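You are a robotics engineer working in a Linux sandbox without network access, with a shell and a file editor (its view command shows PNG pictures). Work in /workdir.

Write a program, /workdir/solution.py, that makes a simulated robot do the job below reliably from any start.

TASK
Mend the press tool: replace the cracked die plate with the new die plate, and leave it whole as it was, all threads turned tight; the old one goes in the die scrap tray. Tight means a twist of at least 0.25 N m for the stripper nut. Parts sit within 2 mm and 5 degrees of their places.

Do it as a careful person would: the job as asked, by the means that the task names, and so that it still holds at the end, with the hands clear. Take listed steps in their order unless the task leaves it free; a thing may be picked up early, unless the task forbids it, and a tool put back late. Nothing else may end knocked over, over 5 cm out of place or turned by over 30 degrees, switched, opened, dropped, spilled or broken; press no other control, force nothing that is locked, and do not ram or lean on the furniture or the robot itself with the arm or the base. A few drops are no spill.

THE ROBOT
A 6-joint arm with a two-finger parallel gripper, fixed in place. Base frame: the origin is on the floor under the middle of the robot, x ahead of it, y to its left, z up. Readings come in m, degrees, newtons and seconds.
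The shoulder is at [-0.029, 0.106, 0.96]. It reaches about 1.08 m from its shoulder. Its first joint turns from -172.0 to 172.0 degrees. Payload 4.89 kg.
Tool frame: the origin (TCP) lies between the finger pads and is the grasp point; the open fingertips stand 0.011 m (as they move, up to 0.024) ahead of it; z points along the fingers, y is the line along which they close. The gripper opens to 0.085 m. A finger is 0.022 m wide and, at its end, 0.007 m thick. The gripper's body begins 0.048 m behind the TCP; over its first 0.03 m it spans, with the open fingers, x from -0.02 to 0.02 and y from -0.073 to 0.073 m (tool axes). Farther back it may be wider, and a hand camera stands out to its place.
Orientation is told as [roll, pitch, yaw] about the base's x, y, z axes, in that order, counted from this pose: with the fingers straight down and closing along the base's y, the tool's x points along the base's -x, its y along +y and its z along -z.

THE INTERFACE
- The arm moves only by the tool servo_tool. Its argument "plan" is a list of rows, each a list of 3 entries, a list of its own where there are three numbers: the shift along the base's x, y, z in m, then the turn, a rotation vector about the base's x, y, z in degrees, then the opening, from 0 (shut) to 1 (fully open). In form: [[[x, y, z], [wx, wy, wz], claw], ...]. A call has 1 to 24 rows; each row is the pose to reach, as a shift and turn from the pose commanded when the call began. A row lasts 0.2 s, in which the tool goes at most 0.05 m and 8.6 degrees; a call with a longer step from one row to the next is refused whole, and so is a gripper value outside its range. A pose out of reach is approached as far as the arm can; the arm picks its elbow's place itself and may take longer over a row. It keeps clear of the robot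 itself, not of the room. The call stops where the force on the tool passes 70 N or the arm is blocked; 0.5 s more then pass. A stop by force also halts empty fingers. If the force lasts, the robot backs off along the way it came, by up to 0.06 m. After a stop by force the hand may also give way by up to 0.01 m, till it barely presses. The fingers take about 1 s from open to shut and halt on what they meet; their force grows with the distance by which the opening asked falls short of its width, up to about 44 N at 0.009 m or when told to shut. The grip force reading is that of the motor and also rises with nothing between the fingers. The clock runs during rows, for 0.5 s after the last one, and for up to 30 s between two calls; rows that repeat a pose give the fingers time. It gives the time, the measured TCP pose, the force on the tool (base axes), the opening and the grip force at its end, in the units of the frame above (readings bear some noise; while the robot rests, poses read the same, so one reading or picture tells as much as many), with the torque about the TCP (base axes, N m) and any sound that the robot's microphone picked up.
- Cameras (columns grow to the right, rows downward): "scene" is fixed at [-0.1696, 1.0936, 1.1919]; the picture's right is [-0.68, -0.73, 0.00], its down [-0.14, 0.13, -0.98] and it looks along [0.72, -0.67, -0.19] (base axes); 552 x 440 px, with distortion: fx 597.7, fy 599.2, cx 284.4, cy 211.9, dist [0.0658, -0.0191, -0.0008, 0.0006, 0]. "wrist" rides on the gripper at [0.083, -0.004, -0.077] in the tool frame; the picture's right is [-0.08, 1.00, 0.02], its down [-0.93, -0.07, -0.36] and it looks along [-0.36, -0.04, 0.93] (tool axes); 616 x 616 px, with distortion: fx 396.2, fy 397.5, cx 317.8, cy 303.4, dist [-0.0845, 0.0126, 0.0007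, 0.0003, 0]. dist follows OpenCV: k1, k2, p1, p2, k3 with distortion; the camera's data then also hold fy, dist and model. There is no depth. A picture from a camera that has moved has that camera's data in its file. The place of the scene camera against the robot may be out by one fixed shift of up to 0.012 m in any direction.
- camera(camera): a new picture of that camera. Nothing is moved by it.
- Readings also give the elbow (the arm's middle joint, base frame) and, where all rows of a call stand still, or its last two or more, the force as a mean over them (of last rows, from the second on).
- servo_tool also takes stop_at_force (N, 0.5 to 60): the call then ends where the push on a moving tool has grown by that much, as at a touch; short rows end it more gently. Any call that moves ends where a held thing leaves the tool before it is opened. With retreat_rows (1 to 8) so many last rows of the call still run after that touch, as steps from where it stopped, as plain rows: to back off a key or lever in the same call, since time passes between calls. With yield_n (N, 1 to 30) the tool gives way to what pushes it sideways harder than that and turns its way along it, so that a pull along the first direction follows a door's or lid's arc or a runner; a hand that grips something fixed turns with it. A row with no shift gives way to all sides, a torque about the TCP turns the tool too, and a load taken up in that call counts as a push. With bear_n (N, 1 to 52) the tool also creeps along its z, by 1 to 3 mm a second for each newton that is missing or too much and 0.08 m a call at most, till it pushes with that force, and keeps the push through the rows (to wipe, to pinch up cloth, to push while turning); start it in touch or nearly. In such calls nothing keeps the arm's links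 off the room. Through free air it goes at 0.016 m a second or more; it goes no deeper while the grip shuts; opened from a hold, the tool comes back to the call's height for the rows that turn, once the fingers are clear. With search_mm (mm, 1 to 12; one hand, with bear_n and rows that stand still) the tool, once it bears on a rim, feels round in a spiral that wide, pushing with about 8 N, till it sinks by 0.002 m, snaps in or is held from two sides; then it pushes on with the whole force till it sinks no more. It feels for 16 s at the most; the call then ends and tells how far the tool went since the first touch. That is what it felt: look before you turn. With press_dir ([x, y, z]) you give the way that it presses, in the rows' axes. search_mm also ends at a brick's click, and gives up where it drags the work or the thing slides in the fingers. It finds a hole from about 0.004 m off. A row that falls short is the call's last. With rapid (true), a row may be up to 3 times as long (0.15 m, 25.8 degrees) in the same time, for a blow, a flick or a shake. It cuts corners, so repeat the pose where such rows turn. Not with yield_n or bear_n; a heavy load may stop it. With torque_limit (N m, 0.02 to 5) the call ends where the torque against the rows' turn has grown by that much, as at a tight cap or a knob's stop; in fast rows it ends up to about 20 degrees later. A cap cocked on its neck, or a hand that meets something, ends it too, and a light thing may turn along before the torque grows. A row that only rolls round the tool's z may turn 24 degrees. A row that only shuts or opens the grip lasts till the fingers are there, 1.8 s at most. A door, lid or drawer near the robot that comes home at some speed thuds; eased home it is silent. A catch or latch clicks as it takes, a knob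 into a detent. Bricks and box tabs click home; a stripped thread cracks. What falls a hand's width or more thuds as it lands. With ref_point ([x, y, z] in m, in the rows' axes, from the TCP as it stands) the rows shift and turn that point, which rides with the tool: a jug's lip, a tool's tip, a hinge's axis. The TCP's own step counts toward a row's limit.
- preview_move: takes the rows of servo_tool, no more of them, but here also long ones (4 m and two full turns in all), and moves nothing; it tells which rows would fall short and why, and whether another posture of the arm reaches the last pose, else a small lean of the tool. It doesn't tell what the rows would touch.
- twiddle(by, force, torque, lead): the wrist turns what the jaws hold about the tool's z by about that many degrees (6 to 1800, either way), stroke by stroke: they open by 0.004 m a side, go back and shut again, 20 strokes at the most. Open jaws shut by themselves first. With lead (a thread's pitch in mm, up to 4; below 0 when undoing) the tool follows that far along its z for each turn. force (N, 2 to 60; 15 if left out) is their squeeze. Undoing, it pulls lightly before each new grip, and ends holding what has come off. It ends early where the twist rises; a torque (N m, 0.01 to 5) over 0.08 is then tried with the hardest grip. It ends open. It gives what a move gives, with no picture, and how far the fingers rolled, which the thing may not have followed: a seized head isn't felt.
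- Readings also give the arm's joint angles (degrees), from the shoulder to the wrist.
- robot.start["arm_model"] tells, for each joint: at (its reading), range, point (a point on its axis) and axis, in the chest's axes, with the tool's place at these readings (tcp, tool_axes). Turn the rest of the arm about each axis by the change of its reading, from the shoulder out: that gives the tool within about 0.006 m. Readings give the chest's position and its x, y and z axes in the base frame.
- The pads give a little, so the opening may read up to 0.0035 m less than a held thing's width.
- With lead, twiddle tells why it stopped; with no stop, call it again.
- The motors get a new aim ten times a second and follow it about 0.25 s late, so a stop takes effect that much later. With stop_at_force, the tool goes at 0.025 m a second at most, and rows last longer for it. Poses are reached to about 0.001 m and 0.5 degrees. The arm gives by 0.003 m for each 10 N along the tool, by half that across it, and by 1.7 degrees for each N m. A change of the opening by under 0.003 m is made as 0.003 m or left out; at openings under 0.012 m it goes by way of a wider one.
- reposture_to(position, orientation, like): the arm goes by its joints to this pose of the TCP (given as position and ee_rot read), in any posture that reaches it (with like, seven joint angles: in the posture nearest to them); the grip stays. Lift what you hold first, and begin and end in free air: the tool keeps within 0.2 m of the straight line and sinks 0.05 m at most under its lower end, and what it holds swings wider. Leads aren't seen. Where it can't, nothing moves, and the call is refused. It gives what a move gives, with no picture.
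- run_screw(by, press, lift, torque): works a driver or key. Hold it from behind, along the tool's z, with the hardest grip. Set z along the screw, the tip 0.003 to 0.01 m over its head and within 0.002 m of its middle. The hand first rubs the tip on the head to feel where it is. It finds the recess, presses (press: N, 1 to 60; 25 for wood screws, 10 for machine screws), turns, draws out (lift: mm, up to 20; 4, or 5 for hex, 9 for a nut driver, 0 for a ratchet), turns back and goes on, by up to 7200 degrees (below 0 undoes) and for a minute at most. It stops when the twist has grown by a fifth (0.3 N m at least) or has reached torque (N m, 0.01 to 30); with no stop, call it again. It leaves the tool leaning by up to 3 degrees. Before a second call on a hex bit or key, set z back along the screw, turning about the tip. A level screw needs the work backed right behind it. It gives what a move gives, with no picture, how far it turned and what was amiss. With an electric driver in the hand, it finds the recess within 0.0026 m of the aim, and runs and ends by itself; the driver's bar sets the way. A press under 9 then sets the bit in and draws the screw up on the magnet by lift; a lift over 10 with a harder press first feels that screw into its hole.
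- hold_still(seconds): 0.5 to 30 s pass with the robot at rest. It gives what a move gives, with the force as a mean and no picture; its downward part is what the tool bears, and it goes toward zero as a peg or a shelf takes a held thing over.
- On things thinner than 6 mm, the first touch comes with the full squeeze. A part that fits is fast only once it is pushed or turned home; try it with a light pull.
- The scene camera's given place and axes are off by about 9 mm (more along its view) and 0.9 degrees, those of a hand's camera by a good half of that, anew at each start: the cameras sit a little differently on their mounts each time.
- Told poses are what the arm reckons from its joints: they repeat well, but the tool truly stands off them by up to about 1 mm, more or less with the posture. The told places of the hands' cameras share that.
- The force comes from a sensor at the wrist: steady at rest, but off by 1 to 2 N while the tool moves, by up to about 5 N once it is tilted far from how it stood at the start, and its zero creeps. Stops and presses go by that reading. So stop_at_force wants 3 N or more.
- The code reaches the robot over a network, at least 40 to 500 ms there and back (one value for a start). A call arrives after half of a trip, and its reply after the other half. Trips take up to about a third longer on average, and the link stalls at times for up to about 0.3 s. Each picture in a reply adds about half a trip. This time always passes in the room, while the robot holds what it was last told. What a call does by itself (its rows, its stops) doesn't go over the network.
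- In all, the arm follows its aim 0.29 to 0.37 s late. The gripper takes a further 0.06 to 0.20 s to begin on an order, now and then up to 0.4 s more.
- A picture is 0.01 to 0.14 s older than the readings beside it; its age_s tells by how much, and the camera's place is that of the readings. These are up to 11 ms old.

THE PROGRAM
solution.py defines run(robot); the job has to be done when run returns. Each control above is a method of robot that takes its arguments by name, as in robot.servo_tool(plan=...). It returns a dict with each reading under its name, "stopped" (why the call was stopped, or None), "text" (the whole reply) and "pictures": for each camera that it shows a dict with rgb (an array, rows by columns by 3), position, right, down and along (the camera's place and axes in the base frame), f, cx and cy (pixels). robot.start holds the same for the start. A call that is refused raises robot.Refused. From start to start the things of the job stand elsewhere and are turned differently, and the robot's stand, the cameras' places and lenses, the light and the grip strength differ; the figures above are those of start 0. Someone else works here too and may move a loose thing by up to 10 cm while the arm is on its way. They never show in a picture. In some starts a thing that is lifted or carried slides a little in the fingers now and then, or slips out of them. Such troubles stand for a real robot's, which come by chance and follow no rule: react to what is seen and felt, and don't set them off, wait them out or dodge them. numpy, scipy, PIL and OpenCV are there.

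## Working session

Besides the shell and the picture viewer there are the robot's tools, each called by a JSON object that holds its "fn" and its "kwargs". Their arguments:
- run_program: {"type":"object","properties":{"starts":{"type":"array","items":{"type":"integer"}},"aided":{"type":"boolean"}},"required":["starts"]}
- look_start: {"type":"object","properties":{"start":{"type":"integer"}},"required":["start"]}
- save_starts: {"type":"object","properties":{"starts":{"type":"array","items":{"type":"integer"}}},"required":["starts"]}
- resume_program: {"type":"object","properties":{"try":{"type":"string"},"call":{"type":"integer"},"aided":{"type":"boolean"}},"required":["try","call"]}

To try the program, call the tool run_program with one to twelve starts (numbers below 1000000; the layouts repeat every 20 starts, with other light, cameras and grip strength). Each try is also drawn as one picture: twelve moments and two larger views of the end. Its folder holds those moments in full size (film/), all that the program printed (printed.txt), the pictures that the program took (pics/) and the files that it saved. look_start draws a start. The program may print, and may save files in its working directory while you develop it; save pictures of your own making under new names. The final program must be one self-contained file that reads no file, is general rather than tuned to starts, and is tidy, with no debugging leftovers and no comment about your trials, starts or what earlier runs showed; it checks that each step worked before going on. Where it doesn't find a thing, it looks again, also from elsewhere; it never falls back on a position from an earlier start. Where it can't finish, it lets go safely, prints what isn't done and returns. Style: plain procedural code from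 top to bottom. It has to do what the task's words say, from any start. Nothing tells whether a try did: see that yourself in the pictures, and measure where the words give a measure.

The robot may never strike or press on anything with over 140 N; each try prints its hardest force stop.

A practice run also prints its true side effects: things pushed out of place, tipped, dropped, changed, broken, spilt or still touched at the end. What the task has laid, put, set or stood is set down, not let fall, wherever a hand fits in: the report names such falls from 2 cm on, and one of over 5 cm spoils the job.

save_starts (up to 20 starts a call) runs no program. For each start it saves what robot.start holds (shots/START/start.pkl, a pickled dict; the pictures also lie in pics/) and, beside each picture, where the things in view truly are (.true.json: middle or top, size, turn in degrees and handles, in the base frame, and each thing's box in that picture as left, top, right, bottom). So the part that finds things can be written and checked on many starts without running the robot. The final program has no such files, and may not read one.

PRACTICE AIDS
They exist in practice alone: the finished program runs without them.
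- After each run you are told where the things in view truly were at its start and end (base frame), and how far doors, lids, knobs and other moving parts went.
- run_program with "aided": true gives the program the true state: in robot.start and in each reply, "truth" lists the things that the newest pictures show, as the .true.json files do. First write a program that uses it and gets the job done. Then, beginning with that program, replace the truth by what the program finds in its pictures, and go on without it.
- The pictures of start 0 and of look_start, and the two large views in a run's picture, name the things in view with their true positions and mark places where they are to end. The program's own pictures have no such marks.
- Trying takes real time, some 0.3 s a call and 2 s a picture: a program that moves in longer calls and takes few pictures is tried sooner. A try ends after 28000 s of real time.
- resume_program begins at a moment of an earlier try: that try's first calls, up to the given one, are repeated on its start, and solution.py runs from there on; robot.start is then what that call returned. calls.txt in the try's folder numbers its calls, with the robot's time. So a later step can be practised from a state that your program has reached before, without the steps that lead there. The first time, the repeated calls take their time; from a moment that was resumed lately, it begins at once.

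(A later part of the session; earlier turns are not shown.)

{"fn": "run_program", "kwargs": {"starts": [106,107,108,109,110,111,112,113,114,115,116,117], "aided": true}}

```text
start 106: the program ran to its end; ended at 577 s after 144 calls; force stops 0; side effects: pt nut1 is still touched; pt nut1 was turned back after it was tightened; picture: runs/023_start106/film.png
truly, at the start (base frame, m): new die plate middle [0.545, 0.368, 0.753], turned 98.0 degrees; strip guide plate middle [0.646, 0.43, 0.788], turned -75.0 degrees; stripper plate middle [0.646, 0.43, 0.797], turned -75.0 degrees; stop collar middle [0.625, 0.511, 0.797], turned -75.0 degrees; stop collar middle [0.667, 0.35, 0.797], turned -75.0 degrees; punch bolster middle [0.646, 0.43, 0.838], turned -75.0 degrees; stripper nut middle [0.638, 0.462, 0.812], turned -75.0 degrees; stripper nut middle [0.655, 0.398, 0.812], turned -75.0 degrees; cracked die plate middle [0.646, 0.43, 0.776], turned -75.0 degrees; die scrap tray top [0.677, 0.137, 0.749], turned 108.0 degrees; die scrap tray middle [0.677, 0.137, 0.763], turned 108.0 degrees; die shoe middle [0.646, 0.43, 0.797], turned -75.0 degrees
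truly, at the end (base frame, m): new die plate middle [0.545, 0.368, 0.753], turned 98.0 degrees; strip guide plate middle [0.646, 0.43, 0.788], turned -76.0 degrees; stripper plate middle [0.646, 0.43, 0.797], turned -76.0 degrees; stop collar middle [0.625, 0.511, 0.797], turned -76.0 degrees; stop collar middle [0.667, 0.35, 0.797], turned -75.0 degrees; punch bolster middle [0.677, 0.136, 0.79], turned 18.0 degrees; stripper nut middle [0.638, 0.462, 0.812], turned -75.0 degrees; stripper nut middle [0.654, 0.398, 0.818], turned 99.0 degrees; cracked die plate middle [0.646, 0.43, 0.776], turned -76.0 degrees; die scrap tray top [0.677, 0.137, 0.749], turned 108.0 degrees; die shoe middle [0.646, 0.43, 0.797], turned -76.0 degrees; die scrap tray middle [0.677, 0.137, 0.763], turned 108.0 degrees; leaflet middle [0.97, 0.455, 0.869], turned -88.0 degrees
The punch bolster: it slipped out of the fingers.
Traceback (most recent call last):
  File "solution.py", line 1679, in run
    try: _run(_Robot(robot))
         ~~~~^^^^^^^^^^^^^^^
  File "solution.py", line 1605, in run
    bring(cell, *steps[0])
    ~~~~~^^^^^^^^^^^^^^^^^
  File "solution.py", line 1641, in f
    t0 = _tm.process_time(); r = g(*a, **k); s = show(r, *a, **k)
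                                 ~^^^^^^^^^
  File "solution.py", line 1586, in bring
    if try_to_bring(cell, part, place):
       ~~~~~~~~~~~~^^^^^^^^^^^^^^^^^^^
  File "solution.py", line 1562, in try_to_bring
    pick(cell, part, grip)
    ~~~~^^^^^^^^^^^^^^^^^^
  File "solution.py", line 1641, in f
    t0 = _tm.process_time(); r = g(*a, **k); s = show(r, *a, **k)
                                 ~^^^^^^^^^
  File "solution.py", line 1369, in pick
    unscrew(cell, part)
    ~~~~~~~^^^^^^^^^^^^
  File "solution.py", line 1304, in unscrew
    if held_fast(cell, 175):
       ~~~~~~~~~^^^^^^^^^^^
  File "solution.py", line 1641, in f
    t0 = _tm.process_time(); r = g(*a, **k); s = show(r, *a, **k)
                                                 ~~~~^^^^^^^^^^^^
TypeError: <lambda>() takes 2 positional arguments but 3 were given

start 107: the program ran to its end; ended at 244 s after 68 calls; force stops 0; side effects: pt nut1 is still touched; pt nut1 was turned back after it was tightened; picture: runs/023_start107/film.png
truly, at the start (base frame, m): new die plate middle [0.608, -0.255, 0.741], turned -78.0 degrees; strip guide plate middle [0.787, 0.109, 0.776], turned -102.0 degrees; stripper plate middle [0.787, 0.109, 0.785], turned -102.0 degrees; stop collar middle [0.804, 0.189, 0.785], turned -102.0 degrees; stop collar middle [0.77, 0.03, 0.785], turned -102.0 degrees; punch bolster middle [0.787, 0.109, 0.825], turned -102.0 degrees; stripper nut middle [0.794, 0.141, 0.8], turned -102.0 degrees; stripper nut middle [0.78, 0.078, 0.8], turned -102.0 degrees; cracked die plate middle [0.787, 0.109, 0.764], turned -102.0 degrees; die scrap tray top [0.835, -0.193, 0.738], turned -65.0 degrees
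truly, at the end (base frame, m): new die plate middle [0.608, -0.255, 0.741], turned -78.0 degrees; strip guide plate middle [0.787, 0.109, 0.776], turned -102.0 degrees; stripper plate middle [0.787, 0.109, 0.785], turned -102.0 degrees; stop collar middle [0.804, 0.189, 0.785], turned -102.0 degrees; stop collar middle [0.77, 0.03, 0.785], turned -102.0 degrees; punch bolster middle [0.835, -0.192, 0.778], turned -155.0 degrees; stripper nut middle [0.794, 0.141, 0.8], turned -102.0 degrees; stripper nut middle [0.78, 0.078, 0.804], turned 74.0 degrees; cracked die plate middle [0.787, 0.109, 0.764], turned -102.0 degrees; die shoe middle [0.787, 0.109, 0.785], turned -102.0 degrees; leaflet middle [1.027, 0.142, 0.868], turned -103.0 degrees; die scrap tray middle [0.835, -0.193, 0.753], turned -65.0 degrees
Traceback (most recent call last):
  File "solution.py", line 1679, in run
    try: _run(_Robot(robot))
         ~~~~^^^^^^^^^^^^^^^
  File "solution.py", line 1605, in run
    bring(cell, *steps[0])
    ~~~~~^^^^^^^^^^^^^^^^^
  File "solution.py", line 1641, in f
    t0 = _tm.process_time(); r = g(*a, **k); s = show(r, *a, **k)
                                 ~^^^^^^^^^
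  File "solution.py", line 1586, in bring
    if try_to_bring(cell, part, place):
       ~~~~~~~~~~~~^^^^^^^^^^^^^^^^^^^
  File "solution.py", line 1562, in try_to_bring
    pick(cell, part, grip)
    ~~~~^^^^^^^^^^^^^^^^^^
  File "solution.py", line 1641, in f
    t0 = _tm.process_time(); r = g(*a, **k); s = show(r, *a, **k)
                                 ~^^^^^^^^^
  File "solution.py", line 1369, in pick
    unscrew(cell, part)
    ~~~~~~~^^^^^^^^^^^^
  File "solution.py", line 1304, in unscrew
    if held_fast(cell, 175):
       ~~~~~~~~~^^^^^^^^^^^
  File "solution.py", line 1641, in f
    t0 = _tm.process_time(); r = g(*a, **k); s = show(r, *a, **k)
                                                 ~~~~^^^^^^^^^^^^
TypeError: <lambda>() takes 2 positional arguments but 3 were given

start 108: the program ran to its end; ended at 385 s after 104 calls; force stops 0; side effects: pt nut1 is still touched; pt nut1 was turned back after it was tightened; picture: runs/023_start108/film.png
truly, at the start (base frame, m): new die plate middle [0.574, 0.295, 0.745], turned -92.0 degrees; strip guide plate middle [0.67, 0.455, 0.776], turned -103.0 degrees; stripper plate middle [0.67, 0.455, 0.785], turned -103.0 degrees; stop collar middle [0.687, 0.527, 0.785], turned -103.0 degrees; stop collar middle [0.654, 0.383, 0.785], turned -103.0 degrees; punch bolster middle [0.67, 0.455, 0.821], turned -103.0 degrees; stripper nut middle [0.677, 0.484, 0.798], turned -103.0 degrees; stripper nut middle [0.664, 0.426, 0.798], turned -103.0 degrees; cracked die plate middle [0.67, 0.455, 0.766], turned -103.0 degrees; die scrap tray top [0.602, 0.053, 0.743], turned 74.0 degrees; die scrap tray middle [0.602, 0.053, 0.757], turned 74.0 degrees
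truly, at the end (base frame, m): new die plate middle [0.574, 0.295, 0.745], turned -92.0 degrees; strip guide plate middle [0.67, 0.455, 0.776], turned -103.0 degrees; stripper plate middle [0.67, 0.455, 0.785], turned -103.0 degrees; stop collar middle [0.687, 0.527, 0.785], turned -103.0 degrees; stop collar middle [0.654, 0.382, 0.785], turned -103.0 degrees; punch bolster middle [0.603, 0.054, 0.78], turned 164.0 degrees; stripper nut middle [0.677, 0.484, 0.798], turned -103.0 degrees; stripper nut middle [0.664, 0.426, 0.804], turned 94.0 degrees; cracked die plate middle [0.67, 0.455, 0.766], turned -103.0 degrees; die shoe middle [0.67, 0.455, 0.785], turned -103.0 degrees; leaflet middle [0.96, 0.516, 0.88], turned -80.0 degrees; die scrap tray middle [0.602, 0.053, 0.757], turned 74.0 degrees
The punch bolster: it slipped out of the fingers.
Traceback (most recent call last):
  File "solution.py", line 1679, in run
    try: _run(_Robot(robot))
         ~~~~^^^^^^^^^^^^^^^
  File "solution.py", line 1605, in run
    bring(cell, *steps[0])
    ~~~~~^^^^^^^^^^^^^^^^^
  File "solution.py", line 1641, in f
    t0 = _tm.process_time(); r = g(*a, **k); s = show(r, *a, **k)
                                 ~^^^^^^^^^
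  File "solution.py", line 1586, in bring
    if try_to_bring(cell, part, place):
       ~~~~~~~~~~~~^^^^^^^^^^^^^^^^^^^
  File "solution.py", line 1562, in try_to_bring
    pick(cell, part, grip)
    ~~~~^^^^^^^^^^^^^^^^^^
  File "solution.py", line 1641, in f
    t0 = _tm.process_time(); r = g(*a, **k); s = show(r, *a, **k)
                                 ~^^^^^^^^^
  File "solution.py", line 1369, in pick
    unscrew(cell, part)
    ~~~~~~~^^^^^^^^^^^^
  File "solution.py", line 1304, in unscrew
    if held_fast(cell, 175):
       ~~~~~~~~~^^^^^^^^^^^
  File "solution.py", line 1641, in f
    t0 = _tm.process_time(); r = g(*a, **k); s = show(r, *a, **k)
                                                 ~~~~^^^^^^^^^^^^
TypeError: <lambda>() takes 2 positional arguments but 3 were given

start 109: the program ran to its end; ended at 317 s after 75 calls; force stops 0; side effects: pt nut1 is still touched; pt nut1 was turned back after it was tightened; picture: runs/023_start109/film.png
truly, at the start (base frame, m): new die plate middle [0.448, 0.388, 0.741], turned 137.0 degrees; strip guide plate middle [0.54, 0.57, 0.774], turned -70.0 degrees; stripper plate middle [0.54, 0.57, 0.784], turned -70.0 degrees; stop collar middle [0.513, 0.645, 0.784], turned -70.0 degrees; stop collar middle [0.567, 0.495, 0.784], turned -70.0 degrees; punch bolster middle [0.54, 0.57, 0.823], turned -70.0 degrees; stripper nut middle [0.529, 0.6, 0.798], turned -70.0 degrees; stripper nut middle [0.551, 0.54, 0.798], turned -70.0 degrees; cracked die plate middle [0.54, 0.57, 0.763], turned -70.0 degrees; die scrap tray top [0.637, 0.317, 0.737], turned -62.0 degrees
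truly, at the end (base frame, m): new die plate middle [0.448, 0.388, 0.741], turned 137.0 degrees; strip guide plate middle [0.54, 0.57, 0.774], turned -70.0 degrees; stripper plate middle [0.54, 0.57, 0.784], turned -70.0 degrees; stop collar middle [0.513, 0.645, 0.784], turned -70.0 degrees; stop collar middle [0.567, 0.495, 0.784], turned -70.0 degrees; punch bolster middle [0.639, 0.316, 0.776], turned -152.0 degrees; stripper nut middle [0.529, 0.6, 0.798], turned -70.0 degrees; stripper nut middle [0.551, 0.54, 0.804], turned 106.0 degrees; cracked die plate middle [0.54, 0.57, 0.763], turned -70.0 degrees; die shoe middle [0.54, 0.57, 0.784], turned -70.0 degrees; leaflet middle [0.719, 0.678, 0.864], turned -83.0 degrees; die scrap tray middle [0.637, 0.317, 0.751], turned -62.0 degrees
Traceback (most recent call last):
  File "solution.py", line 1679, in run
    try: _run(_Robot(robot))
         ~~~~^^^^^^^^^^^^^^^
  File "solution.py", line 1605, in run
    bring(cell, *steps[0])
    ~~~~~^^^^^^^^^^^^^^^^^
  File "solution.py", line 1641, in f
    t0 = _tm.process_time(); r = g(*a, **k); s = show(r, *a, **k)
                                 ~^^^^^^^^^
  File "solution.py", line 1586, in bring
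    if try_to_bring(cell, part, place):
       ~~~~~~~~~~~~^^^^^^^^^^^^^^^^^^^
  File "solution.py", line 1562, in try_to_bring
    pick(cell, part, grip)
    ~~~~^^^^^^^^^^^^^^^^^^
  File "solution.py", line 1641, in f
    t0 = _tm.process_time(); r = g(*a, **k); s = show(r, *a, **k)
                                 ~^^^^^^^^^
  File "solution.py", line 1369, in pick
    unscrew(cell, part)
    ~~~~~~~^^^^^^^^^^^^
  File "solution.py", line 1304, in unscrew
    if held_fast(cell, 175):
       ~~~~~~~~~^^^^^^^^^^^
  File "solution.py", line 1641, in f
    t0 = _tm.process_time(); r = g(*a, **k); s = show(r, *a, **k)
                                                 ~~~~^^^^^^^^^^^^
TypeError: <lambda>() takes 2 positional arguments but 3 were given

start 110: the program ran to its end; ended at 277 s after 77 calls; force stops 0; side effects: pt nut1 is still touched; pt nut1 was turned back after it was tightened; picture: runs/023_start110/film.png
truly, at the start (base frame, m): new die plate middle [0.677, 0.037, 0.755], turned -65.0 degrees; strip guide plate middle [0.792, 0.258, 0.786], turned -112.0 degrees; stripper plate middle [0.792, 0.258, 0.794], turned -112.0 degrees; stop collar middle [0.819, 0.326, 0.794], turned -112.0 degrees; stop collar middle [0.766, 0.19, 0.794], turned -112.0 degrees; punch bolster middle [0.792, 0.258, 0.83], turned -112.0 degrees; stripper nut middle [0.803, 0.285, 0.807], turned -112.0 degrees; stripper nut middle [0.782, 0.231, 0.807], turned -112.0 degrees; cracked die plate middle [0.792, 0.258, 0.776], turned -112.0 degrees; die scrap tray top [0.841, -0.077, 0.752], turned -117.0 degrees
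truly, at the end (base frame, m): new die plate middle [0.677, 0.037, 0.755], turned -65.0 degrees; strip guide plate middle [0.792, 0.258, 0.786], turned -112.0 degrees; stripper plate middle [0.792, 0.258, 0.794], turned -112.0 degrees; stop collar middle [0.819, 0.326, 0.794], turned -112.0 degrees; stop collar middle [0.766, 0.19, 0.794], turned -111.0 degrees; punch bolster middle [0.841, -0.077, 0.792], turned 153.0 degrees; stripper nut middle [0.803, 0.285, 0.807], turned -111.0 degrees; stripper nut middle [0.782, 0.231, 0.812], turned 84.0 degrees; cracked die plate middle [0.792, 0.258, 0.776], turned -112.0 degrees; die shoe middle [0.792, 0.258, 0.794], turned -112.0 degrees; leaflet middle [1.049, 0.292, 0.882], turned -91.0 degrees; die scrap tray middle [0.841, -0.077, 0.765], turned -117.0 degrees
Traceback (most recent call last):
  File "solution.py", line 1679, in run
    try: _run(_Robot(robot))
         ~~~~^^^^^^^^^^^^^^^
  File "solution.py", line 1605, in run
    bring(cell, *steps[0])
    ~~~~~^^^^^^^^^^^^^^^^^
  File "solution.py", line 1641, in f
    t0 = _tm.process_time(); r = g(*a, **k); s = show(r, *a, **k)
                                 ~^^^^^^^^^
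  File "solution.py", line 1586, in bring
    if try_to_bring(cell, part, place):
       ~~~~~~~~~~~~^^^^^^^^^^^^^^^^^^^
  File "solution.py", line 1562, in try_to_bring
    pick(cell, part, grip)
    ~~~~^^^^^^^^^^^^^^^^^^
  File "solution.py", line 1641, in f
    t0 = _tm.process_time(); r = g(*a, **k); s = show(r, *a, **k)
                                 ~^^^^^^^^^
  File "solution.py", line 1369, in pick
    unscrew(cell, part)
    ~~~~~~~^^^^^^^^^^^^
  File "solution.py", line 1304, in unscrew
    if held_fast(cell, 175):
       ~~~~~~~~~^^^^^^^^^^^
  File "solution.py", line 1641, in f
    t0 = _tm.process_time(); r = g(*a, **k); s = show(r, *a, **k)
                                                 ~~~~^^^^^^^^^^^^
TypeError: <lambda>() takes 2 positional arguments but 3 were given

start 111: the program ran to its end; ended at 307 s after 75 calls; force stops 0; side effects: pt nut1 is still touched; pt nut1 was turned back after it was tightened; picture: runs/023_start111/film.png
truly, at the start (base frame, m): new die plate middle [0.523, 0.167, 0.745], turned 155.0 degrees; strip guide plate middle [0.576, 0.557, 0.779], turned -82.0 degrees; stripper plate middle [0.576, 0.557, 0.788], turned -82.0 degrees; stop collar middle [0.565, 0.636, 0.788], turned -82.0 degrees; stop collar middle [0.587, 0.479, 0.788], turned -82.0 degrees; punch bolster middle [0.576, 0.557, 0.826], turned -82.0 degrees; stripper nut middle [0.571, 0.588, 0.802], turned -82.0 degrees; stripper nut middle [0.58, 0.526, 0.802], turned -82.0 degrees; cracked die plate middle [0.576, 0.557, 0.768], turned -82.0 degrees; die scrap tray top [0.699, 0.338, 0.742], turned -66.0 degrees
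truly, at the end (base frame, m): new die plate middle [0.523, 0.167, 0.745], turned 155.0 degrees; strip guide plate middle [0.576, 0.557, 0.779], turned -82.0 degrees; stripper plate middle [0.576, 0.557, 0.788], turned -82.0 degrees; stop collar middle [0.565, 0.636, 0.788], turned -82.0 degrees; stop collar middle [0.587, 0.479, 0.788], turned -82.0 degrees; punch bolster middle [0.699, 0.338, 0.781], turned -156.0 degrees; stripper nut middle [0.571, 0.588, 0.802], turned -82.0 degrees; stripper nut middle [0.58, 0.526, 0.808], turned 117.0 degrees; cracked die plate middle [0.576, 0.557, 0.768], turned -82.0 degrees; die scrap tray top [0.699, 0.338, 0.742], turned -66.0 degrees; die shoe middle [0.576, 0.557, 0.788], turned -82.0 degrees; die scrap tray middle [0.699, 0.338, 0.756], turned -66.0 degrees; leaflet middle [0.921, 0.58, 0.863], turned -84.0 degrees
Traceback (most recent call last):
  File "solution.py", line 1679, in run
    try: _run(_Robot(robot))
         ~~~~^^^^^^^^^^^^^^^
  File "solution.py", line 1605, in run
    bring(cell, *steps[0])
    ~~~~~^^^^^^^^^^^^^^^^^
  File "solution.py", line 1641, in f
    t0 = _tm.process_time(); r = g(*a, **k); s = show(r, *a, **k)
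                                 ~^^^^^^^^^
  File "solution.py", line 1586, in bring
    if try_to_bring(cell, part, place):
       ~~~~~~~~~~~~^^^^^^^^^^^^^^^^^^^
  File "solution.py", line 1562, in try_to_bring
    pick(cell, part, grip)
    ~~~~^^^^^^^^^^^^^^^^^^
  File "solution.py", line 1641, in f
    t0 = _tm.process_time(); r = g(*a, **k); s = show(r, *a, **k)
                                 ~^^^^^^^^^
  File "solution.py", line 1369, in pick
    unscrew(cell, part)
    ~~~~~~~^^^^^^^^^^^^
  File "solution.py", line 1304, in unscrew
    if held_fast(cell, 175):
       ~~~~~~~~~^^^^^^^^^^^
  File "solution.py", line 1641, in f
    t0 = _tm.process_time(); r = g(*a, **k); s = show(r, *a, **k)
                                                 ~~~~^^^^^^^^^^^^
TypeError: <lambda>() takes 2 positional arguments but 3 were given

start 112: the program ran to its end; ended at 377 s after 105 calls; force stops 0; side effects: pt nut1 is still touched; pt nut1 was turned back after it was tightened; picture: runs/023_start112/film.png
truly, at the start (base frame, m): new die plate middle [0.569, 0.249, 0.743], turned -147.0 degrees; strip guide plate middle [0.753, 0.285, 0.776], turned -93.0 degrees; stripper plate middle [0.753, 0.285, 0.784], turned -93.0 degrees; stop collar middle [0.756, 0.361, 0.784], turned -93.0 degrees; stop collar middle [0.75, 0.209, 0.784], turned -93.0 degrees; punch bolster middle [0.753, 0.285, 0.821], turned -93.0 degrees; stripper nut middle [0.754, 0.315, 0.798], turned -92.0 degrees; stripper nut middle [0.752, 0.255, 0.798], turned -92.0 degrees; cracked die plate middle [0.753, 0.285, 0.765], turned -93.0 degrees; die scrap tray top [0.699, 0.044, 0.741], turned -115.0 degrees
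truly, at the end (base frame, m): new die plate middle [0.569, 0.249, 0.743], turned -147.0 degrees; strip guide plate middle [0.754, 0.285, 0.776], turned -92.0 degrees; stripper plate middle [0.754, 0.285, 0.784], turned -92.0 degrees; stop collar middle [0.757, 0.361, 0.784], turned -92.0 degrees; stop collar middle [0.75, 0.209, 0.784], turned -92.0 degrees; punch bolster middle [0.691, 0.047, 0.782], turned 156.0 degrees; stripper nut middle [0.755, 0.315, 0.798], turned -92.0 degrees; stripper nut middle [0.752, 0.255, 0.803], turned 104.0 degrees; cracked die plate middle [0.754, 0.285, 0.765], turned -92.0 degrees; die scrap tray top [0.7, 0.044, 0.741], turned -115.0 degrees; die shoe middle [0.754, 0.285, 0.784], turned -92.0 degrees; die scrap tray middle [0.7, 0.044, 0.755], turned -115.0 degrees; leaflet middle [1.062, 0.315, 0.872], turned -96.0 degrees
The punch bolster: it slipped out of the fingers.
Traceback (most recent call last):
  File "solution.py", line 1679, in run
    try: _run(_Robot(robot))
         ~~~~^^^^^^^^^^^^^^^
  File "solution.py", line 1605, in run
    bring(cell, *steps[0])
    ~~~~~^^^^^^^^^^^^^^^^^
  File "solution.py", line 1641, in f
    t0 = _tm.process_time(); r = g(*a, **k); s = show(r, *a, **k)
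                                 ~^^^^^^^^^
  File "solution.py", line 1586, in bring
    if try_to_bring(cell, part, place):
       ~~~~~~~~~~~~^^^^^^^^^^^^^^^^^^^
  File "solution.py", line 1562, in try_to_bring
    pick(cell, part, grip)
    ~~~~^^^^^^^^^^^^^^^^^^
  File "solution.py", line 1641, in f
    t0 = _tm.process_time(); r = g(*a, **k); s = show(r, *a, **k)
                                 ~^^^^^^^^^
  File "solution.py", line 1369, in pick
    unscrew(cell, part)
    ~~~~~~~^^^^^^^^^^^^
  File "solution.py", line 1304, in unscrew
    if held_fast(cell, 175):
       ~~~~~~~~~^^^^^^^^^^^
  File "solution.py", line 1641, in f
    t0 = _tm.process_time(); r = g(*a, **k); s = show(r, *a, **k)
                                                 ~~~~^^^^^^^^^^^^
TypeError: <lambda>() takes 2 positional arguments but 3 were given

start 113: the program ran to its end; ended at 308 s after 73 calls; force stops 0; side effects: pt nut1 is still touched; pt nut1 was turned back after it was tightened; picture: runs/023_start113/film.png
truly, at the start (base frame, m): new die plate middle [0.632, 0.087, 0.753], turned 172.0 degrees; strip guide plate middle [0.746, 0.374, 0.785], turned -104.0 degrees; stripper plate middle [0.746, 0.374, 0.794], turned -104.0 degrees; stop collar middle [0.764, 0.449, 0.794], turned -104.0 degrees; stop collar middle [0.728, 0.3, 0.794], turned -104.0 degrees; punch bolster middle [0.746, 0.374, 0.832], turned -104.0 degrees; stripper nut middle [0.753, 0.404, 0.808], turned -104.0 degrees; stripper nut middle [0.739, 0.345, 0.808], turned -104.0 degrees; cracked die plate middle [0.746, 0.374, 0.775], turned -104.0 degrees; die scrap tray top [0.778, 0.055, 0.75], turned -91.0 degrees
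truly, at the end (base frame, m): new die plate middle [0.632, 0.087, 0.753], turned 172.0 degrees; strip guide plate middle [0.746, 0.374, 0.785], turned -104.0 degrees; stripper plate middle [0.746, 0.374, 0.794], turned -104.0 degrees; stop collar middle [0.764, 0.448, 0.794], turned -104.0 degrees; stop collar middle [0.727, 0.3, 0.794], turned -104.0 degrees; punch bolster middle [0.778, 0.056, 0.788], turned 179.0 degrees; stripper nut middle [0.753, 0.404, 0.808], turned -104.0 degrees; stripper nut middle [0.738, 0.345, 0.813], turned 72.0 degrees; cracked die plate middle [0.746, 0.374, 0.775], turned -104.0 degrees; die scrap tray top [0.779, 0.055, 0.75], turned -91.0 degrees; die shoe middle [0.746, 0.374, 0.794], turned -104.0 degrees; leaflet middle [1.027, 0.328, 0.878], turned -90.0 degrees; die scrap tray middle [0.779, 0.055, 0.763], turned -91.0 degrees
Traceback (most recent call last):
  File "solution.py", line 1679, in run
    try: _run(_Robot(robot))
         ~~~~^^^^^^^^^^^^^^^
  File "solution.py", line 1605, in run
    bring(cell, *steps[0])
    ~~~~~^^^^^^^^^^^^^^^^^
  File "solution.py", line 1641, in f
    t0 = _tm.process_time(); r = g(*a, **k); s = show(r, *a, **k)
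                                 ~^^^^^^^^^
  File "solution.py", line 1586, in bring
    if try_to_bring(cell, part, place):
       ~~~~~~~~~~~~^^^^^^^^^^^^^^^^^^^
  File "solution.py", line 1562, in try_to_bring
    pick(cell, part, grip)
    ~~~~^^^^^^^^^^^^^^^^^^
  File "solution.py", line 1641, in f
    t0 = _tm.process_time(); r = g(*a, **k); s = show(r, *a, **k)
                                 ~^^^^^^^^^
  File "solution.py", line 1369, in pick
    unscrew(cell, part)
    ~~~~~~~^^^^^^^^^^^^
  File "solution.py", line 1304, in unscrew
    if held_fast(cell, 175):
       ~~~~~~~~~^^^^^^^^^^^
  File "solution.py", line 1641, in f
    t0 = _tm.process_time(); r = g(*a, **k); s = show(r, *a, **k)
                                                 ~~~~^^^^^^^^^^^^
TypeError: <lambda>() takes 2 positional arguments but 3 were given

start 114: the program ran to its end; ended at 284 s after 72 calls; force stops 0; side effects: pt nut1 is still touched; pt nut1 was turned back after it was tightened; picture: runs/023_start114/film.png
truly, at the start (base frame, m): new die plate middle [0.543, -0.02, 0.751], turned -7.0 degrees; strip guide plate middle [0.767, 0.192, 0.786], turned -108.0 degrees; stripper plate middle [0.767, 0.192, 0.795], turned -108.0 degrees; stop collar middle [0.792, 0.269, 0.795], turned -108.0 degrees; stop collar middle [0.741, 0.115, 0.795], turned -108.0 degrees; punch bolster middle [0.767, 0.192, 0.835], turned -108.0 degrees; stripper nut middle [0.777, 0.222, 0.81], turned -108.0 degrees; stripper nut middle [0.757, 0.161, 0.81], turned -108.0 degrees; cracked die plate middle [0.767, 0.192, 0.774], turned -108.0 degrees; die scrap tray top [0.716, -0.084, 0.748], turned -87.0 degrees
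truly, at the end (base frame, m): new die plate middle [0.543, -0.02, 0.751], turned -7.0 degrees; strip guide plate middle [0.767, 0.192, 0.786], turned -108.0 degrees; stripper plate middle [0.767, 0.192, 0.795], turned -108.0 degrees; stop collar middle [0.792, 0.269, 0.795], turned -108.0 degrees; stop collar middle [0.741, 0.115, 0.795], turned -108.0 degrees; punch bolster middle [0.716, -0.083, 0.788], turned -177.0 degrees; stripper nut middle [0.777, 0.222, 0.81], turned -108.0 degrees; stripper nut middle [0.756, 0.161, 0.815], turned 68.0 degrees; cracked die plate middle [0.767, 0.192, 0.774], turned -108.0 degrees; die scrap tray top [0.716, -0.084, 0.748], turned -87.0 degrees; die shoe middle [0.767, 0.192, 0.795], turned -108.0 degrees; die scrap tray middle [0.716, -0.084, 0.761], turned -87.0 degrees; leaflet middle [1.048, 0.181, 0.884], turned -89.0 degrees
Traceback (most recent call last):
  File "solution.py", line 1679, in run
    try: _run(_Robot(robot))
         ~~~~^^^^^^^^^^^^^^^
  File "solution.py", line 1605, in run
    bring(cell, *steps[0])
    ~~~~~^^^^^^^^^^^^^^^^^
  File "solution.py", line 1641, in f
    t0 = _tm.process_time(); r = g(*a, **k); s = show(r, *a, **k)
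                                 ~^^^^^^^^^
  File "solution.py", line 1586, in bring
    if try_to_bring(cell, part, place):
       ~~~~~~~~~~~~^^^^^^^^^^^^^^^^^^^
  File "solution.py", line 1562, in try_to_bring
    pick(cell, part, grip)
    ~~~~^^^^^^^^^^^^^^^^^^
  File "solution.py", line 1641, in f
    t0 = _tm.process_time(); r = g(*a, **k); s = show(r, *a, **k)
                                 ~^^^^^^^^^
  File "solution.py", line 1369, in pick
    unscrew(cell, part)
    ~~~~~~~^^^^^^^^^^^^
  File "solution.py", line 1304, in unscrew
    if held_fast(cell, 175):
       ~~~~~~~~~^^^^^^^^^^^
  File "solution.py", line 1641, in f
    t0 = _tm.process_time(); r = g(*a, **k); s = show(r, *a, **k)
                                                 ~~~~^^^^^^^^^^^^
TypeError: <lambda>() takes 2 positional arguments but 3 were given

start 115: the program ran to its end; ended at 249 s after 72 calls; force stops 0; side effects: pt nut1 is still touched; pt nut1 was turned back after it was tightened; picture: runs/023_start115/film.png
truly, at the start (base frame, m): new die plate middle [0.683, 0.281, 0.738], turned -40.0 degrees; strip guide plate middle [0.804, 0.446, 0.773], turned -78.0 degrees; stripper plate middle [0.804, 0.446, 0.782], turned -78.0 degrees; stop collar middle [0.787, 0.527, 0.782], turned -78.0 degrees; stop collar middle [0.821, 0.365, 0.782], turned -78.0 degrees; punch bolster middle [0.804, 0.446, 0.823], turned -78.0 degrees; stripper nut middle [0.797, 0.478, 0.797], turned -78.0 degrees; stripper nut middle [0.811, 0.414, 0.797], turned -78.0 degrees; cracked die plate middle [0.804, 0.446, 0.761], turned -78.0 degrees; die scrap tray top [0.845, 0.149, 0.734], turned -84.0 degrees
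truly, at the end (base frame, m): new die plate middle [0.683, 0.281, 0.738], turned -40.0 degrees; strip guide plate middle [0.804, 0.446, 0.773], turned -78.0 degrees; stripper plate middle [0.804, 0.446, 0.782], turned -78.0 degrees; stop collar middle [0.787, 0.527, 0.782], turned -78.0 degrees; stop collar middle [0.821, 0.365, 0.782], turned -78.0 degrees; punch bolster middle [0.845, 0.149, 0.774], turned -174.0 degrees; stripper nut middle [0.797, 0.478, 0.797], turned -78.0 degrees; stripper nut middle [0.811, 0.414, 0.802], turned 97.0 degrees; cracked die plate middle [0.804, 0.446, 0.761], turned -78.0 degrees; die scrap tray top [0.845, 0.149, 0.734], turned -84.0 degrees; die shoe middle [0.804, 0.446, 0.782], turned -78.0 degrees; leaflet middle [1.061, 0.486, 0.87], turned -86.0 degrees; die scrap tray middle [0.845, 0.149, 0.747], turned -84.0 degrees
Traceback (most recent call last):
  File "solution.py", line 1679, in run
    try: _run(_Robot(robot))
         ~~~~^^^^^^^^^^^^^^^
  File "solution.py", line 1605, in run
    bring(cell, *steps[0])
    ~~~~~^^^^^^^^^^^^^^^^^
  File "solution.py", line 1641, in f
    t0 = _tm.process_time(); r = g(*a, **k); s = show(r, *a, **k)
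                                 ~^^^^^^^^^
  File "solution.py", line 1586, in bring
    if try_to_bring(cell, part, place):
       ~~~~~~~~~~~~^^^^^^^^^^^^^^^^^^^
  File "solution.py", line 1562, in try_to_bring
    pick(cell, part, grip)
    ~~~~^^^^^^^^^^^^^^^^^^
  File "solution.py", line 1641, in f
    t0 = _tm.process_time(); r = g(*a, **k); s = show(r, *a, **k)
                                 ~^^^^^^^^^
  File "solution.py", line 1369, in pick
    unscrew(cell, part)
    ~~~~~~~^^^^^^^^^^^^
  File "solution.py", line 1304, in unscrew
    if held_fast(cell, 175):
       ~~~~~~~~~^^^^^^^^^^^
  File "solution.py", line 1641, in f
    t0 = _tm.process_time(); r = g(*a, **k); s = show(r, *a, **k)
                                                 ~~~~^^^^^^^^^^^^
TypeError: <lambda>() takes 2 positional arguments but 3 were given

start 116: the program ran to its end; ended at 291 s after 69 calls; force stops 0; side effects: none; picture: runs/023_start116/film.png
truly, at the start (base frame, m): new die plate middle [0.624, -0.004, 0.752], turned 121.0 degrees; strip guide plate middle [0.772, 0.141, 0.785], turned -102.0 degrees; stripper plate middle [0.772, 0.141, 0.794], turned -102.0 degrees; stop collar middle [0.788, 0.218, 0.794], turned -102.0 degrees; stop collar middle [0.756, 0.064, 0.794], turned -102.0 degrees; punch bolster middle [0.772, 0.141, 0.833], turned -102.0 degrees; stripper nut middle [0.778, 0.172, 0.808], turned -102.0 degrees; stripper nut middle [0.766, 0.111, 0.808], turned -102.0 degrees; cracked die plate middle [0.772, 0.141, 0.774], turned -102.0 degrees; die scrap tray top [0.824, -0.117, 0.749], turned -118.0 degrees
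truly, at the end (base frame, m): new die plate middle [0.624, -0.004, 0.752], turned 121.0 degrees; strip guide plate middle [0.772, 0.141, 0.785], turned -102.0 degrees; stripper plate middle [0.772, 0.141, 0.794], turned -102.0 degrees; stop collar middle [0.788, 0.218, 0.794], turned -102.0 degrees; stop collar middle [0.756, 0.064, 0.794], turned -102.0 degrees; punch bolster middle [0.914, 0.015, 0.783], turned -99.0 degrees; stripper nut middle [0.778, 0.172, 0.808], turned -102.0 degrees; stripper nut middle [0.765, 0.111, 0.808], turned -102.0 degrees; cracked die plate middle [0.772, 0.141, 0.774], turned -102.0 degrees; die scrap tray top [0.825, -0.118, 0.749], turned -118.0 degrees; leaflet middle [1.11, 0.136, 0.87], turned -92.0 degrees; die scrap tray middle [0.825, -0.118, 0.764], turned -118.0 degrees; die shoe middle [0.772, 0.141, 0.794], turned -102.0 degrees
The punch bolster: it slipped out of the fingers.
Stopped: the fingers cannot get at the punch bolster. Not done: punch bolster to aside; right nut to aside; left nut to aside; stripper plate to aside; guide plate to aside; cracked die plate to aside; new die plate to press; guide plate to press; stripper plate to press; left nut to press; right nut to press; punch bolster to press; cracked die plate to tray.

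start 117: the program ran to its end; ended at 300 s after 73 calls; force stops 0; side effects: pt nut1 is still touched; pt nut1 was turned back after it was tightened; picture: runs/023_start117/film.png
truly, at the start (base frame, m): new die plate middle [0.671, 0.046, 0.748], turned 178.0 degrees; strip guide plate middle [0.78, 0.444, 0.779], turned -98.0 degrees; stripper plate middle [0.78, 0.444, 0.787], turned -98.0 degrees; stop collar middle [0.79, 0.515, 0.787], turned -98.0 degrees; stop collar middle [0.769, 0.373, 0.787], turned -98.0 degrees; punch bolster middle [0.78, 0.444, 0.822], turned -98.0 degrees; stripper nut middle [0.784, 0.472, 0.8], turned -98.0 degrees; stripper nut middle [0.776, 0.415, 0.8], turned -98.0 degrees; cracked die plate middle [0.78, 0.444, 0.769], turned -98.0 degrees; die scrap tray top [0.627, 0.357, 0.746], turned 90.0 degrees; die scrap tray middle [0.627, 0.357, 0.759], turned 90.0 degrees; die shoe middle [0.78, 0.444, 0.787], turned -98.0 degrees
truly, at the end (base frame, m): new die plate middle [0.671, 0.046, 0.748], turned 178.0 degrees; strip guide plate middle [0.78, 0.444, 0.779], turned -98.0 degrees; stripper plate middle [0.78, 0.444, 0.787], turned -98.0 degrees; stop collar middle [0.79, 0.515, 0.787], turned -98.0 degrees; stop collar middle [0.77, 0.373, 0.787], turned -98.0 degrees; punch bolster middle [0.626, 0.357, 0.786], turned -179.0 degrees; stripper nut middle [0.784, 0.472, 0.8], turned -98.0 degrees; stripper nut middle [0.776, 0.416, 0.805], turned 80.0 degrees; cracked die plate middle [0.78, 0.444, 0.769], turned -98.0 degrees; die scrap tray top [0.627, 0.357, 0.746], turned 90.0 degrees; die shoe middle [0.78, 0.444, 0.787], turned -98.0 degrees; die scrap tray middle [0.627, 0.357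, 0.759], turned 90.0 degrees; leaflet middle [1.11, 0.342, 0.881], turned -94.0 degrees
Traceback (most recent call last):
  File "solution.py", line 1679, in run
    try: _run(_Robot(robot))
         ~~~~^^^^^^^^^^^^^^^
  File "solution.py", line 1605, in run
    bring(cell, *steps[0])
    ~~~~~^^^^^^^^^^^^^^^^^
  File "solution.py", line 1641, in f
    t0 = _tm.process_time(); r = g(*a, **k); s = show(r, *a, **k)
                                 ~^^^^^^^^^
  File "solution.py", line 1586, in bring
    if try_to_bring(cell, part, place):
       ~~~~~~~~~~~~^^^^^^^^^^^^^^^^^^^
  File "solution.py", line 1562, in try_to_bring
    pick(cell, part, grip)
    ~~~~^^^^^^^^^^^^^^^^^^
  File "solution.py", line 1641, in f
    t0 = _tm.process_time(); r = g(*a, **k); s = show(r, *a, **k)
                                 ~^^^^^^^^^
  File "solution.py", line 1369, in pick
    unscrew(cell, part)
    ~~~~~~~^^^^^^^^^^^^
  File "solution.py", line 1304, in unscrew
    if held_fast(cell, 175):
       ~~~~~~~~~^^^^^^^^^^^
  File "solution.py", line 1641, in f
    t0 = _tm.process_time(); r = g(*a, **k); s = show(r, *a, **k)
                                                 ~~~~^^^^^^^^^^^^
TypeError: <lambda>() takes 2 positional arguments but 3 were given
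```

```bash
cd /workdir && cat dev/wrap.py && cat dev/f1.py && cat dev/build.py && cat dev/sm.sh && wc -l src/*.py
```

```text
# ================= practice wrapper
import pickle as _pk, time as _tm, traceback as _tb
_L = open('log.txt', 'w'); _S = {'n': 0, 't': 0, 'truth': {}, 'cell': None, 'calls': 0}
np.set_printoptions(precision=2, suppress=True, linewidth=200)
def trace(*a):
    print('[%d|%.0f]' % (_S['calls'], _S['t']), *[round(float(x), 3) if isinstance(x, (float, np.floating)) else x for x in a], file=_L, flush=True)
def _P(p): return 'None' if p is None else '%s y%.1f t%.1f' % (p[:3, 3] * 1000, yaw_of(p), tilt_of(p))
class _Robot:
    def __init__(s, r): s.r = r; s.start = r.start; s.Refused = r.Refused
    def __getattr__(s, n):
        def f(**k):
            if n == 'servo_tool' and _S.get('fault'):
                r = _S['fault'](s, k)
                if r: return r
            r = getattr(s.r, n)(**k); _S['calls'] += 1
            if n == 'camera':
                t = r.get('truth', []); _S['truth'] = t['things'] if isinstance(t, dict) else t
            else:
                _S['t'] = r['time']
                if r['stopped'] or r.get('heard') or n != 'servo_tool' or 'bear_n' in k or np.linalg.norm(r['contact_force']) > 9:
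                    trace('  *', n, {a: b for a, b in k.items() if a != 'plan'}, r['position'], r['ee_rot'], 'F', r['contact_force'], 'M', r['moment'], 'o', r['opening'], (r['stopped'] or '')[:90], r.get('heard', ''), r.get('fingers rolled', ''), r.get('the tool went since the first touch', ''))
            return r
        return f
def _wrap(name, show):
    g = globals()[name]
    def f(*a, **k):
        t0 = _tm.process_time(); r = g(*a, **k); s = show(r, *a, **k)
        if s is not None: trace(name, *s, '(%.1fs)' % (_tm.process_time() - t0))
        return r
    globals()[name] = f
_look = look
def look(cell):
    new = cell.view is None; v = _look(cell); _S['cell'] = cell
    if new:
        _S['n'] += 1; v.n = _S['n']
        d = dict(vars(v)); d['image'] = cv2.imencode('.png', np.clip(v.image + .5, 0, 255).astype(np.uint8))[1]
        c = {k: x for k, x in vars(cell).items() if k not in ('robot', 'view', 'grid', 'ground')}
        c['reading'] = {k: x for k, x in cell.reading.items() if k != 'pictures'}
        _pk.dump(dict(view=d, cell=c, truth=_S['truth']), open('v%03d.pkl' % v.n, 'wb'))
    return v
_wrap('follow', lambda r, cell, v, p, *a: ('v%d' % v.n, p.name, r, agreement([v], p, screens(cell, p)), _P(p.pose)))
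_wrap('search', lambda r, cell, v, p, *a: ('v%d' % v.n, p.name, (a[2], len(a[3])), r, r and agreement([v], p, screens(cell, p)), _P(p.pose)))
_wrap('calibrate', lambda r, cell, p: ([round(agreement([v], p), 2) for v in r or []], _P(p.pose), p.size[0], (cell.mount - cell.told_mount)[:3, 3] * 1000))
_wrap('best_grip', lambda r, cell, top, p, g: None if not any(p is q for q in cell.parts) else (p.name, _P(r.hand), 'hold', _P(r.hold), r.width, r.rough) if r else (p.name, 'NONE'))
_wrap('pick', lambda r, cell, p, g: (p.name, cell.reading['opening'], cell.reading['grip_force']))
_wrap('align', lambda r, cell, g: ((hand_of(cell) - g)[:3, 3] * 1000, turn_between(g, hand_of(cell))) if distance(hand_of(cell), g) > .0004 else None)
_wrap('lower', lambda r, cell, g, f: (cell.load.name, r * 1000, 'goal', _P(g)))
_wrap('held_fast', lambda r, cell: (r, cell.reading['contact_force']))
_wrap('drag', lambda r, cell, p: (p.name, _P(p.pose)))
_wrap('bring', lambda r, cell, p, place: ('=========== done', p.name, place))
#FAULT
_run = run
def run(robot):
    try: _run(_Robot(robot))
    except Exception: print(_tb.format_exc()[-1200:])
    trace('end', _tm.process_time()); _L.close()
_rng = np.random.default_rng(); _S['drops'] = 0
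def _fault(s, k):
    c = _S['cell']
    if c is None or not c.load or len(k) > 1 or len(k['plan']) < 7 or _S['drops'] >= 6 or _rng.random() > .25: return
    i = int(_rng.integers(0, len(k['plan']) - 2)); o = min(1, (c.reading['opening'] + .008) / .085); _S['drops'] += 1
    plan = [[a, b, o if j >= i else g] for j, (a, b, g) in enumerate(k['plan'][:i + 3])]
    s.r.servo_tool(plan=plan); r = dict(s.r.servo_tool(plan=[[[0, 0, 0], [0, 0, 0], 0]] * 2)); _S['calls'] += 2
    trace('INJECT', c.load.name, r['position'], r['opening'], 'height', (r['position'][2] - c.bench) * 1000)
    r['stopped'] = 'the held thing left the tool'
    return r
_S['fault'] = _fault
import glob,sys,re
s=''.join(open(f).read() for f in sorted(glob.glob('/workdir/src/*.py')))
if len(sys.argv)>1 and sys.argv[1]=='final':
    s=re.sub(r'(?m)^ *trace\(.*\n','',s)
else:
    w=open('/workdir/dev/wrap.py').read()
    if len(sys.argv)>1: w=w.replace('#FAULT',open(sys.argv[1]).read())
    s+=w
open('/workdir/solution.py','w').write(s); compile(s,'s','exec'); print(len(s.splitlines()),'lines')
for d in /workdir/runs/$1*; do echo -n "== $(basename $d): "; grep "INJECT\|MISHAP\|search.*True 0.*\|drag\|best_grip.*\(True\|NONE\)\|done" $d/log.txt | grep -v "slipped\|(False" | sed -E 's/^\[[0-9]+\|[0-9]+\] //; s/INJECT (.*) \[.*height (.*)\..*/DROP \1 h\2/; s/search v[0-9]+ .* True (\S+) .* (t\S+) .*/\1\2/; s/bring =* done.*/./; s/best_grip.*True.*/rough/; s/best_grip.*NONE.*/none/; s/drag.*/drag/; s/MISHAP \w+ \w+ (plate )?/!/' | tr '\n' ' ' | sed 's/\. \. /../g'; echo; done
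  109 src/a_head.py
  170 src/b_shapes.py
  143 src/c_vision.py
  123 src/d_search.py
  120 src/e_arm.py
  147 src/f_room.py
  174 src/g_find.py
  131 src/h_setup.py
  386 src/i_handle.py
  109 src/j_job.py
 1612 total
```

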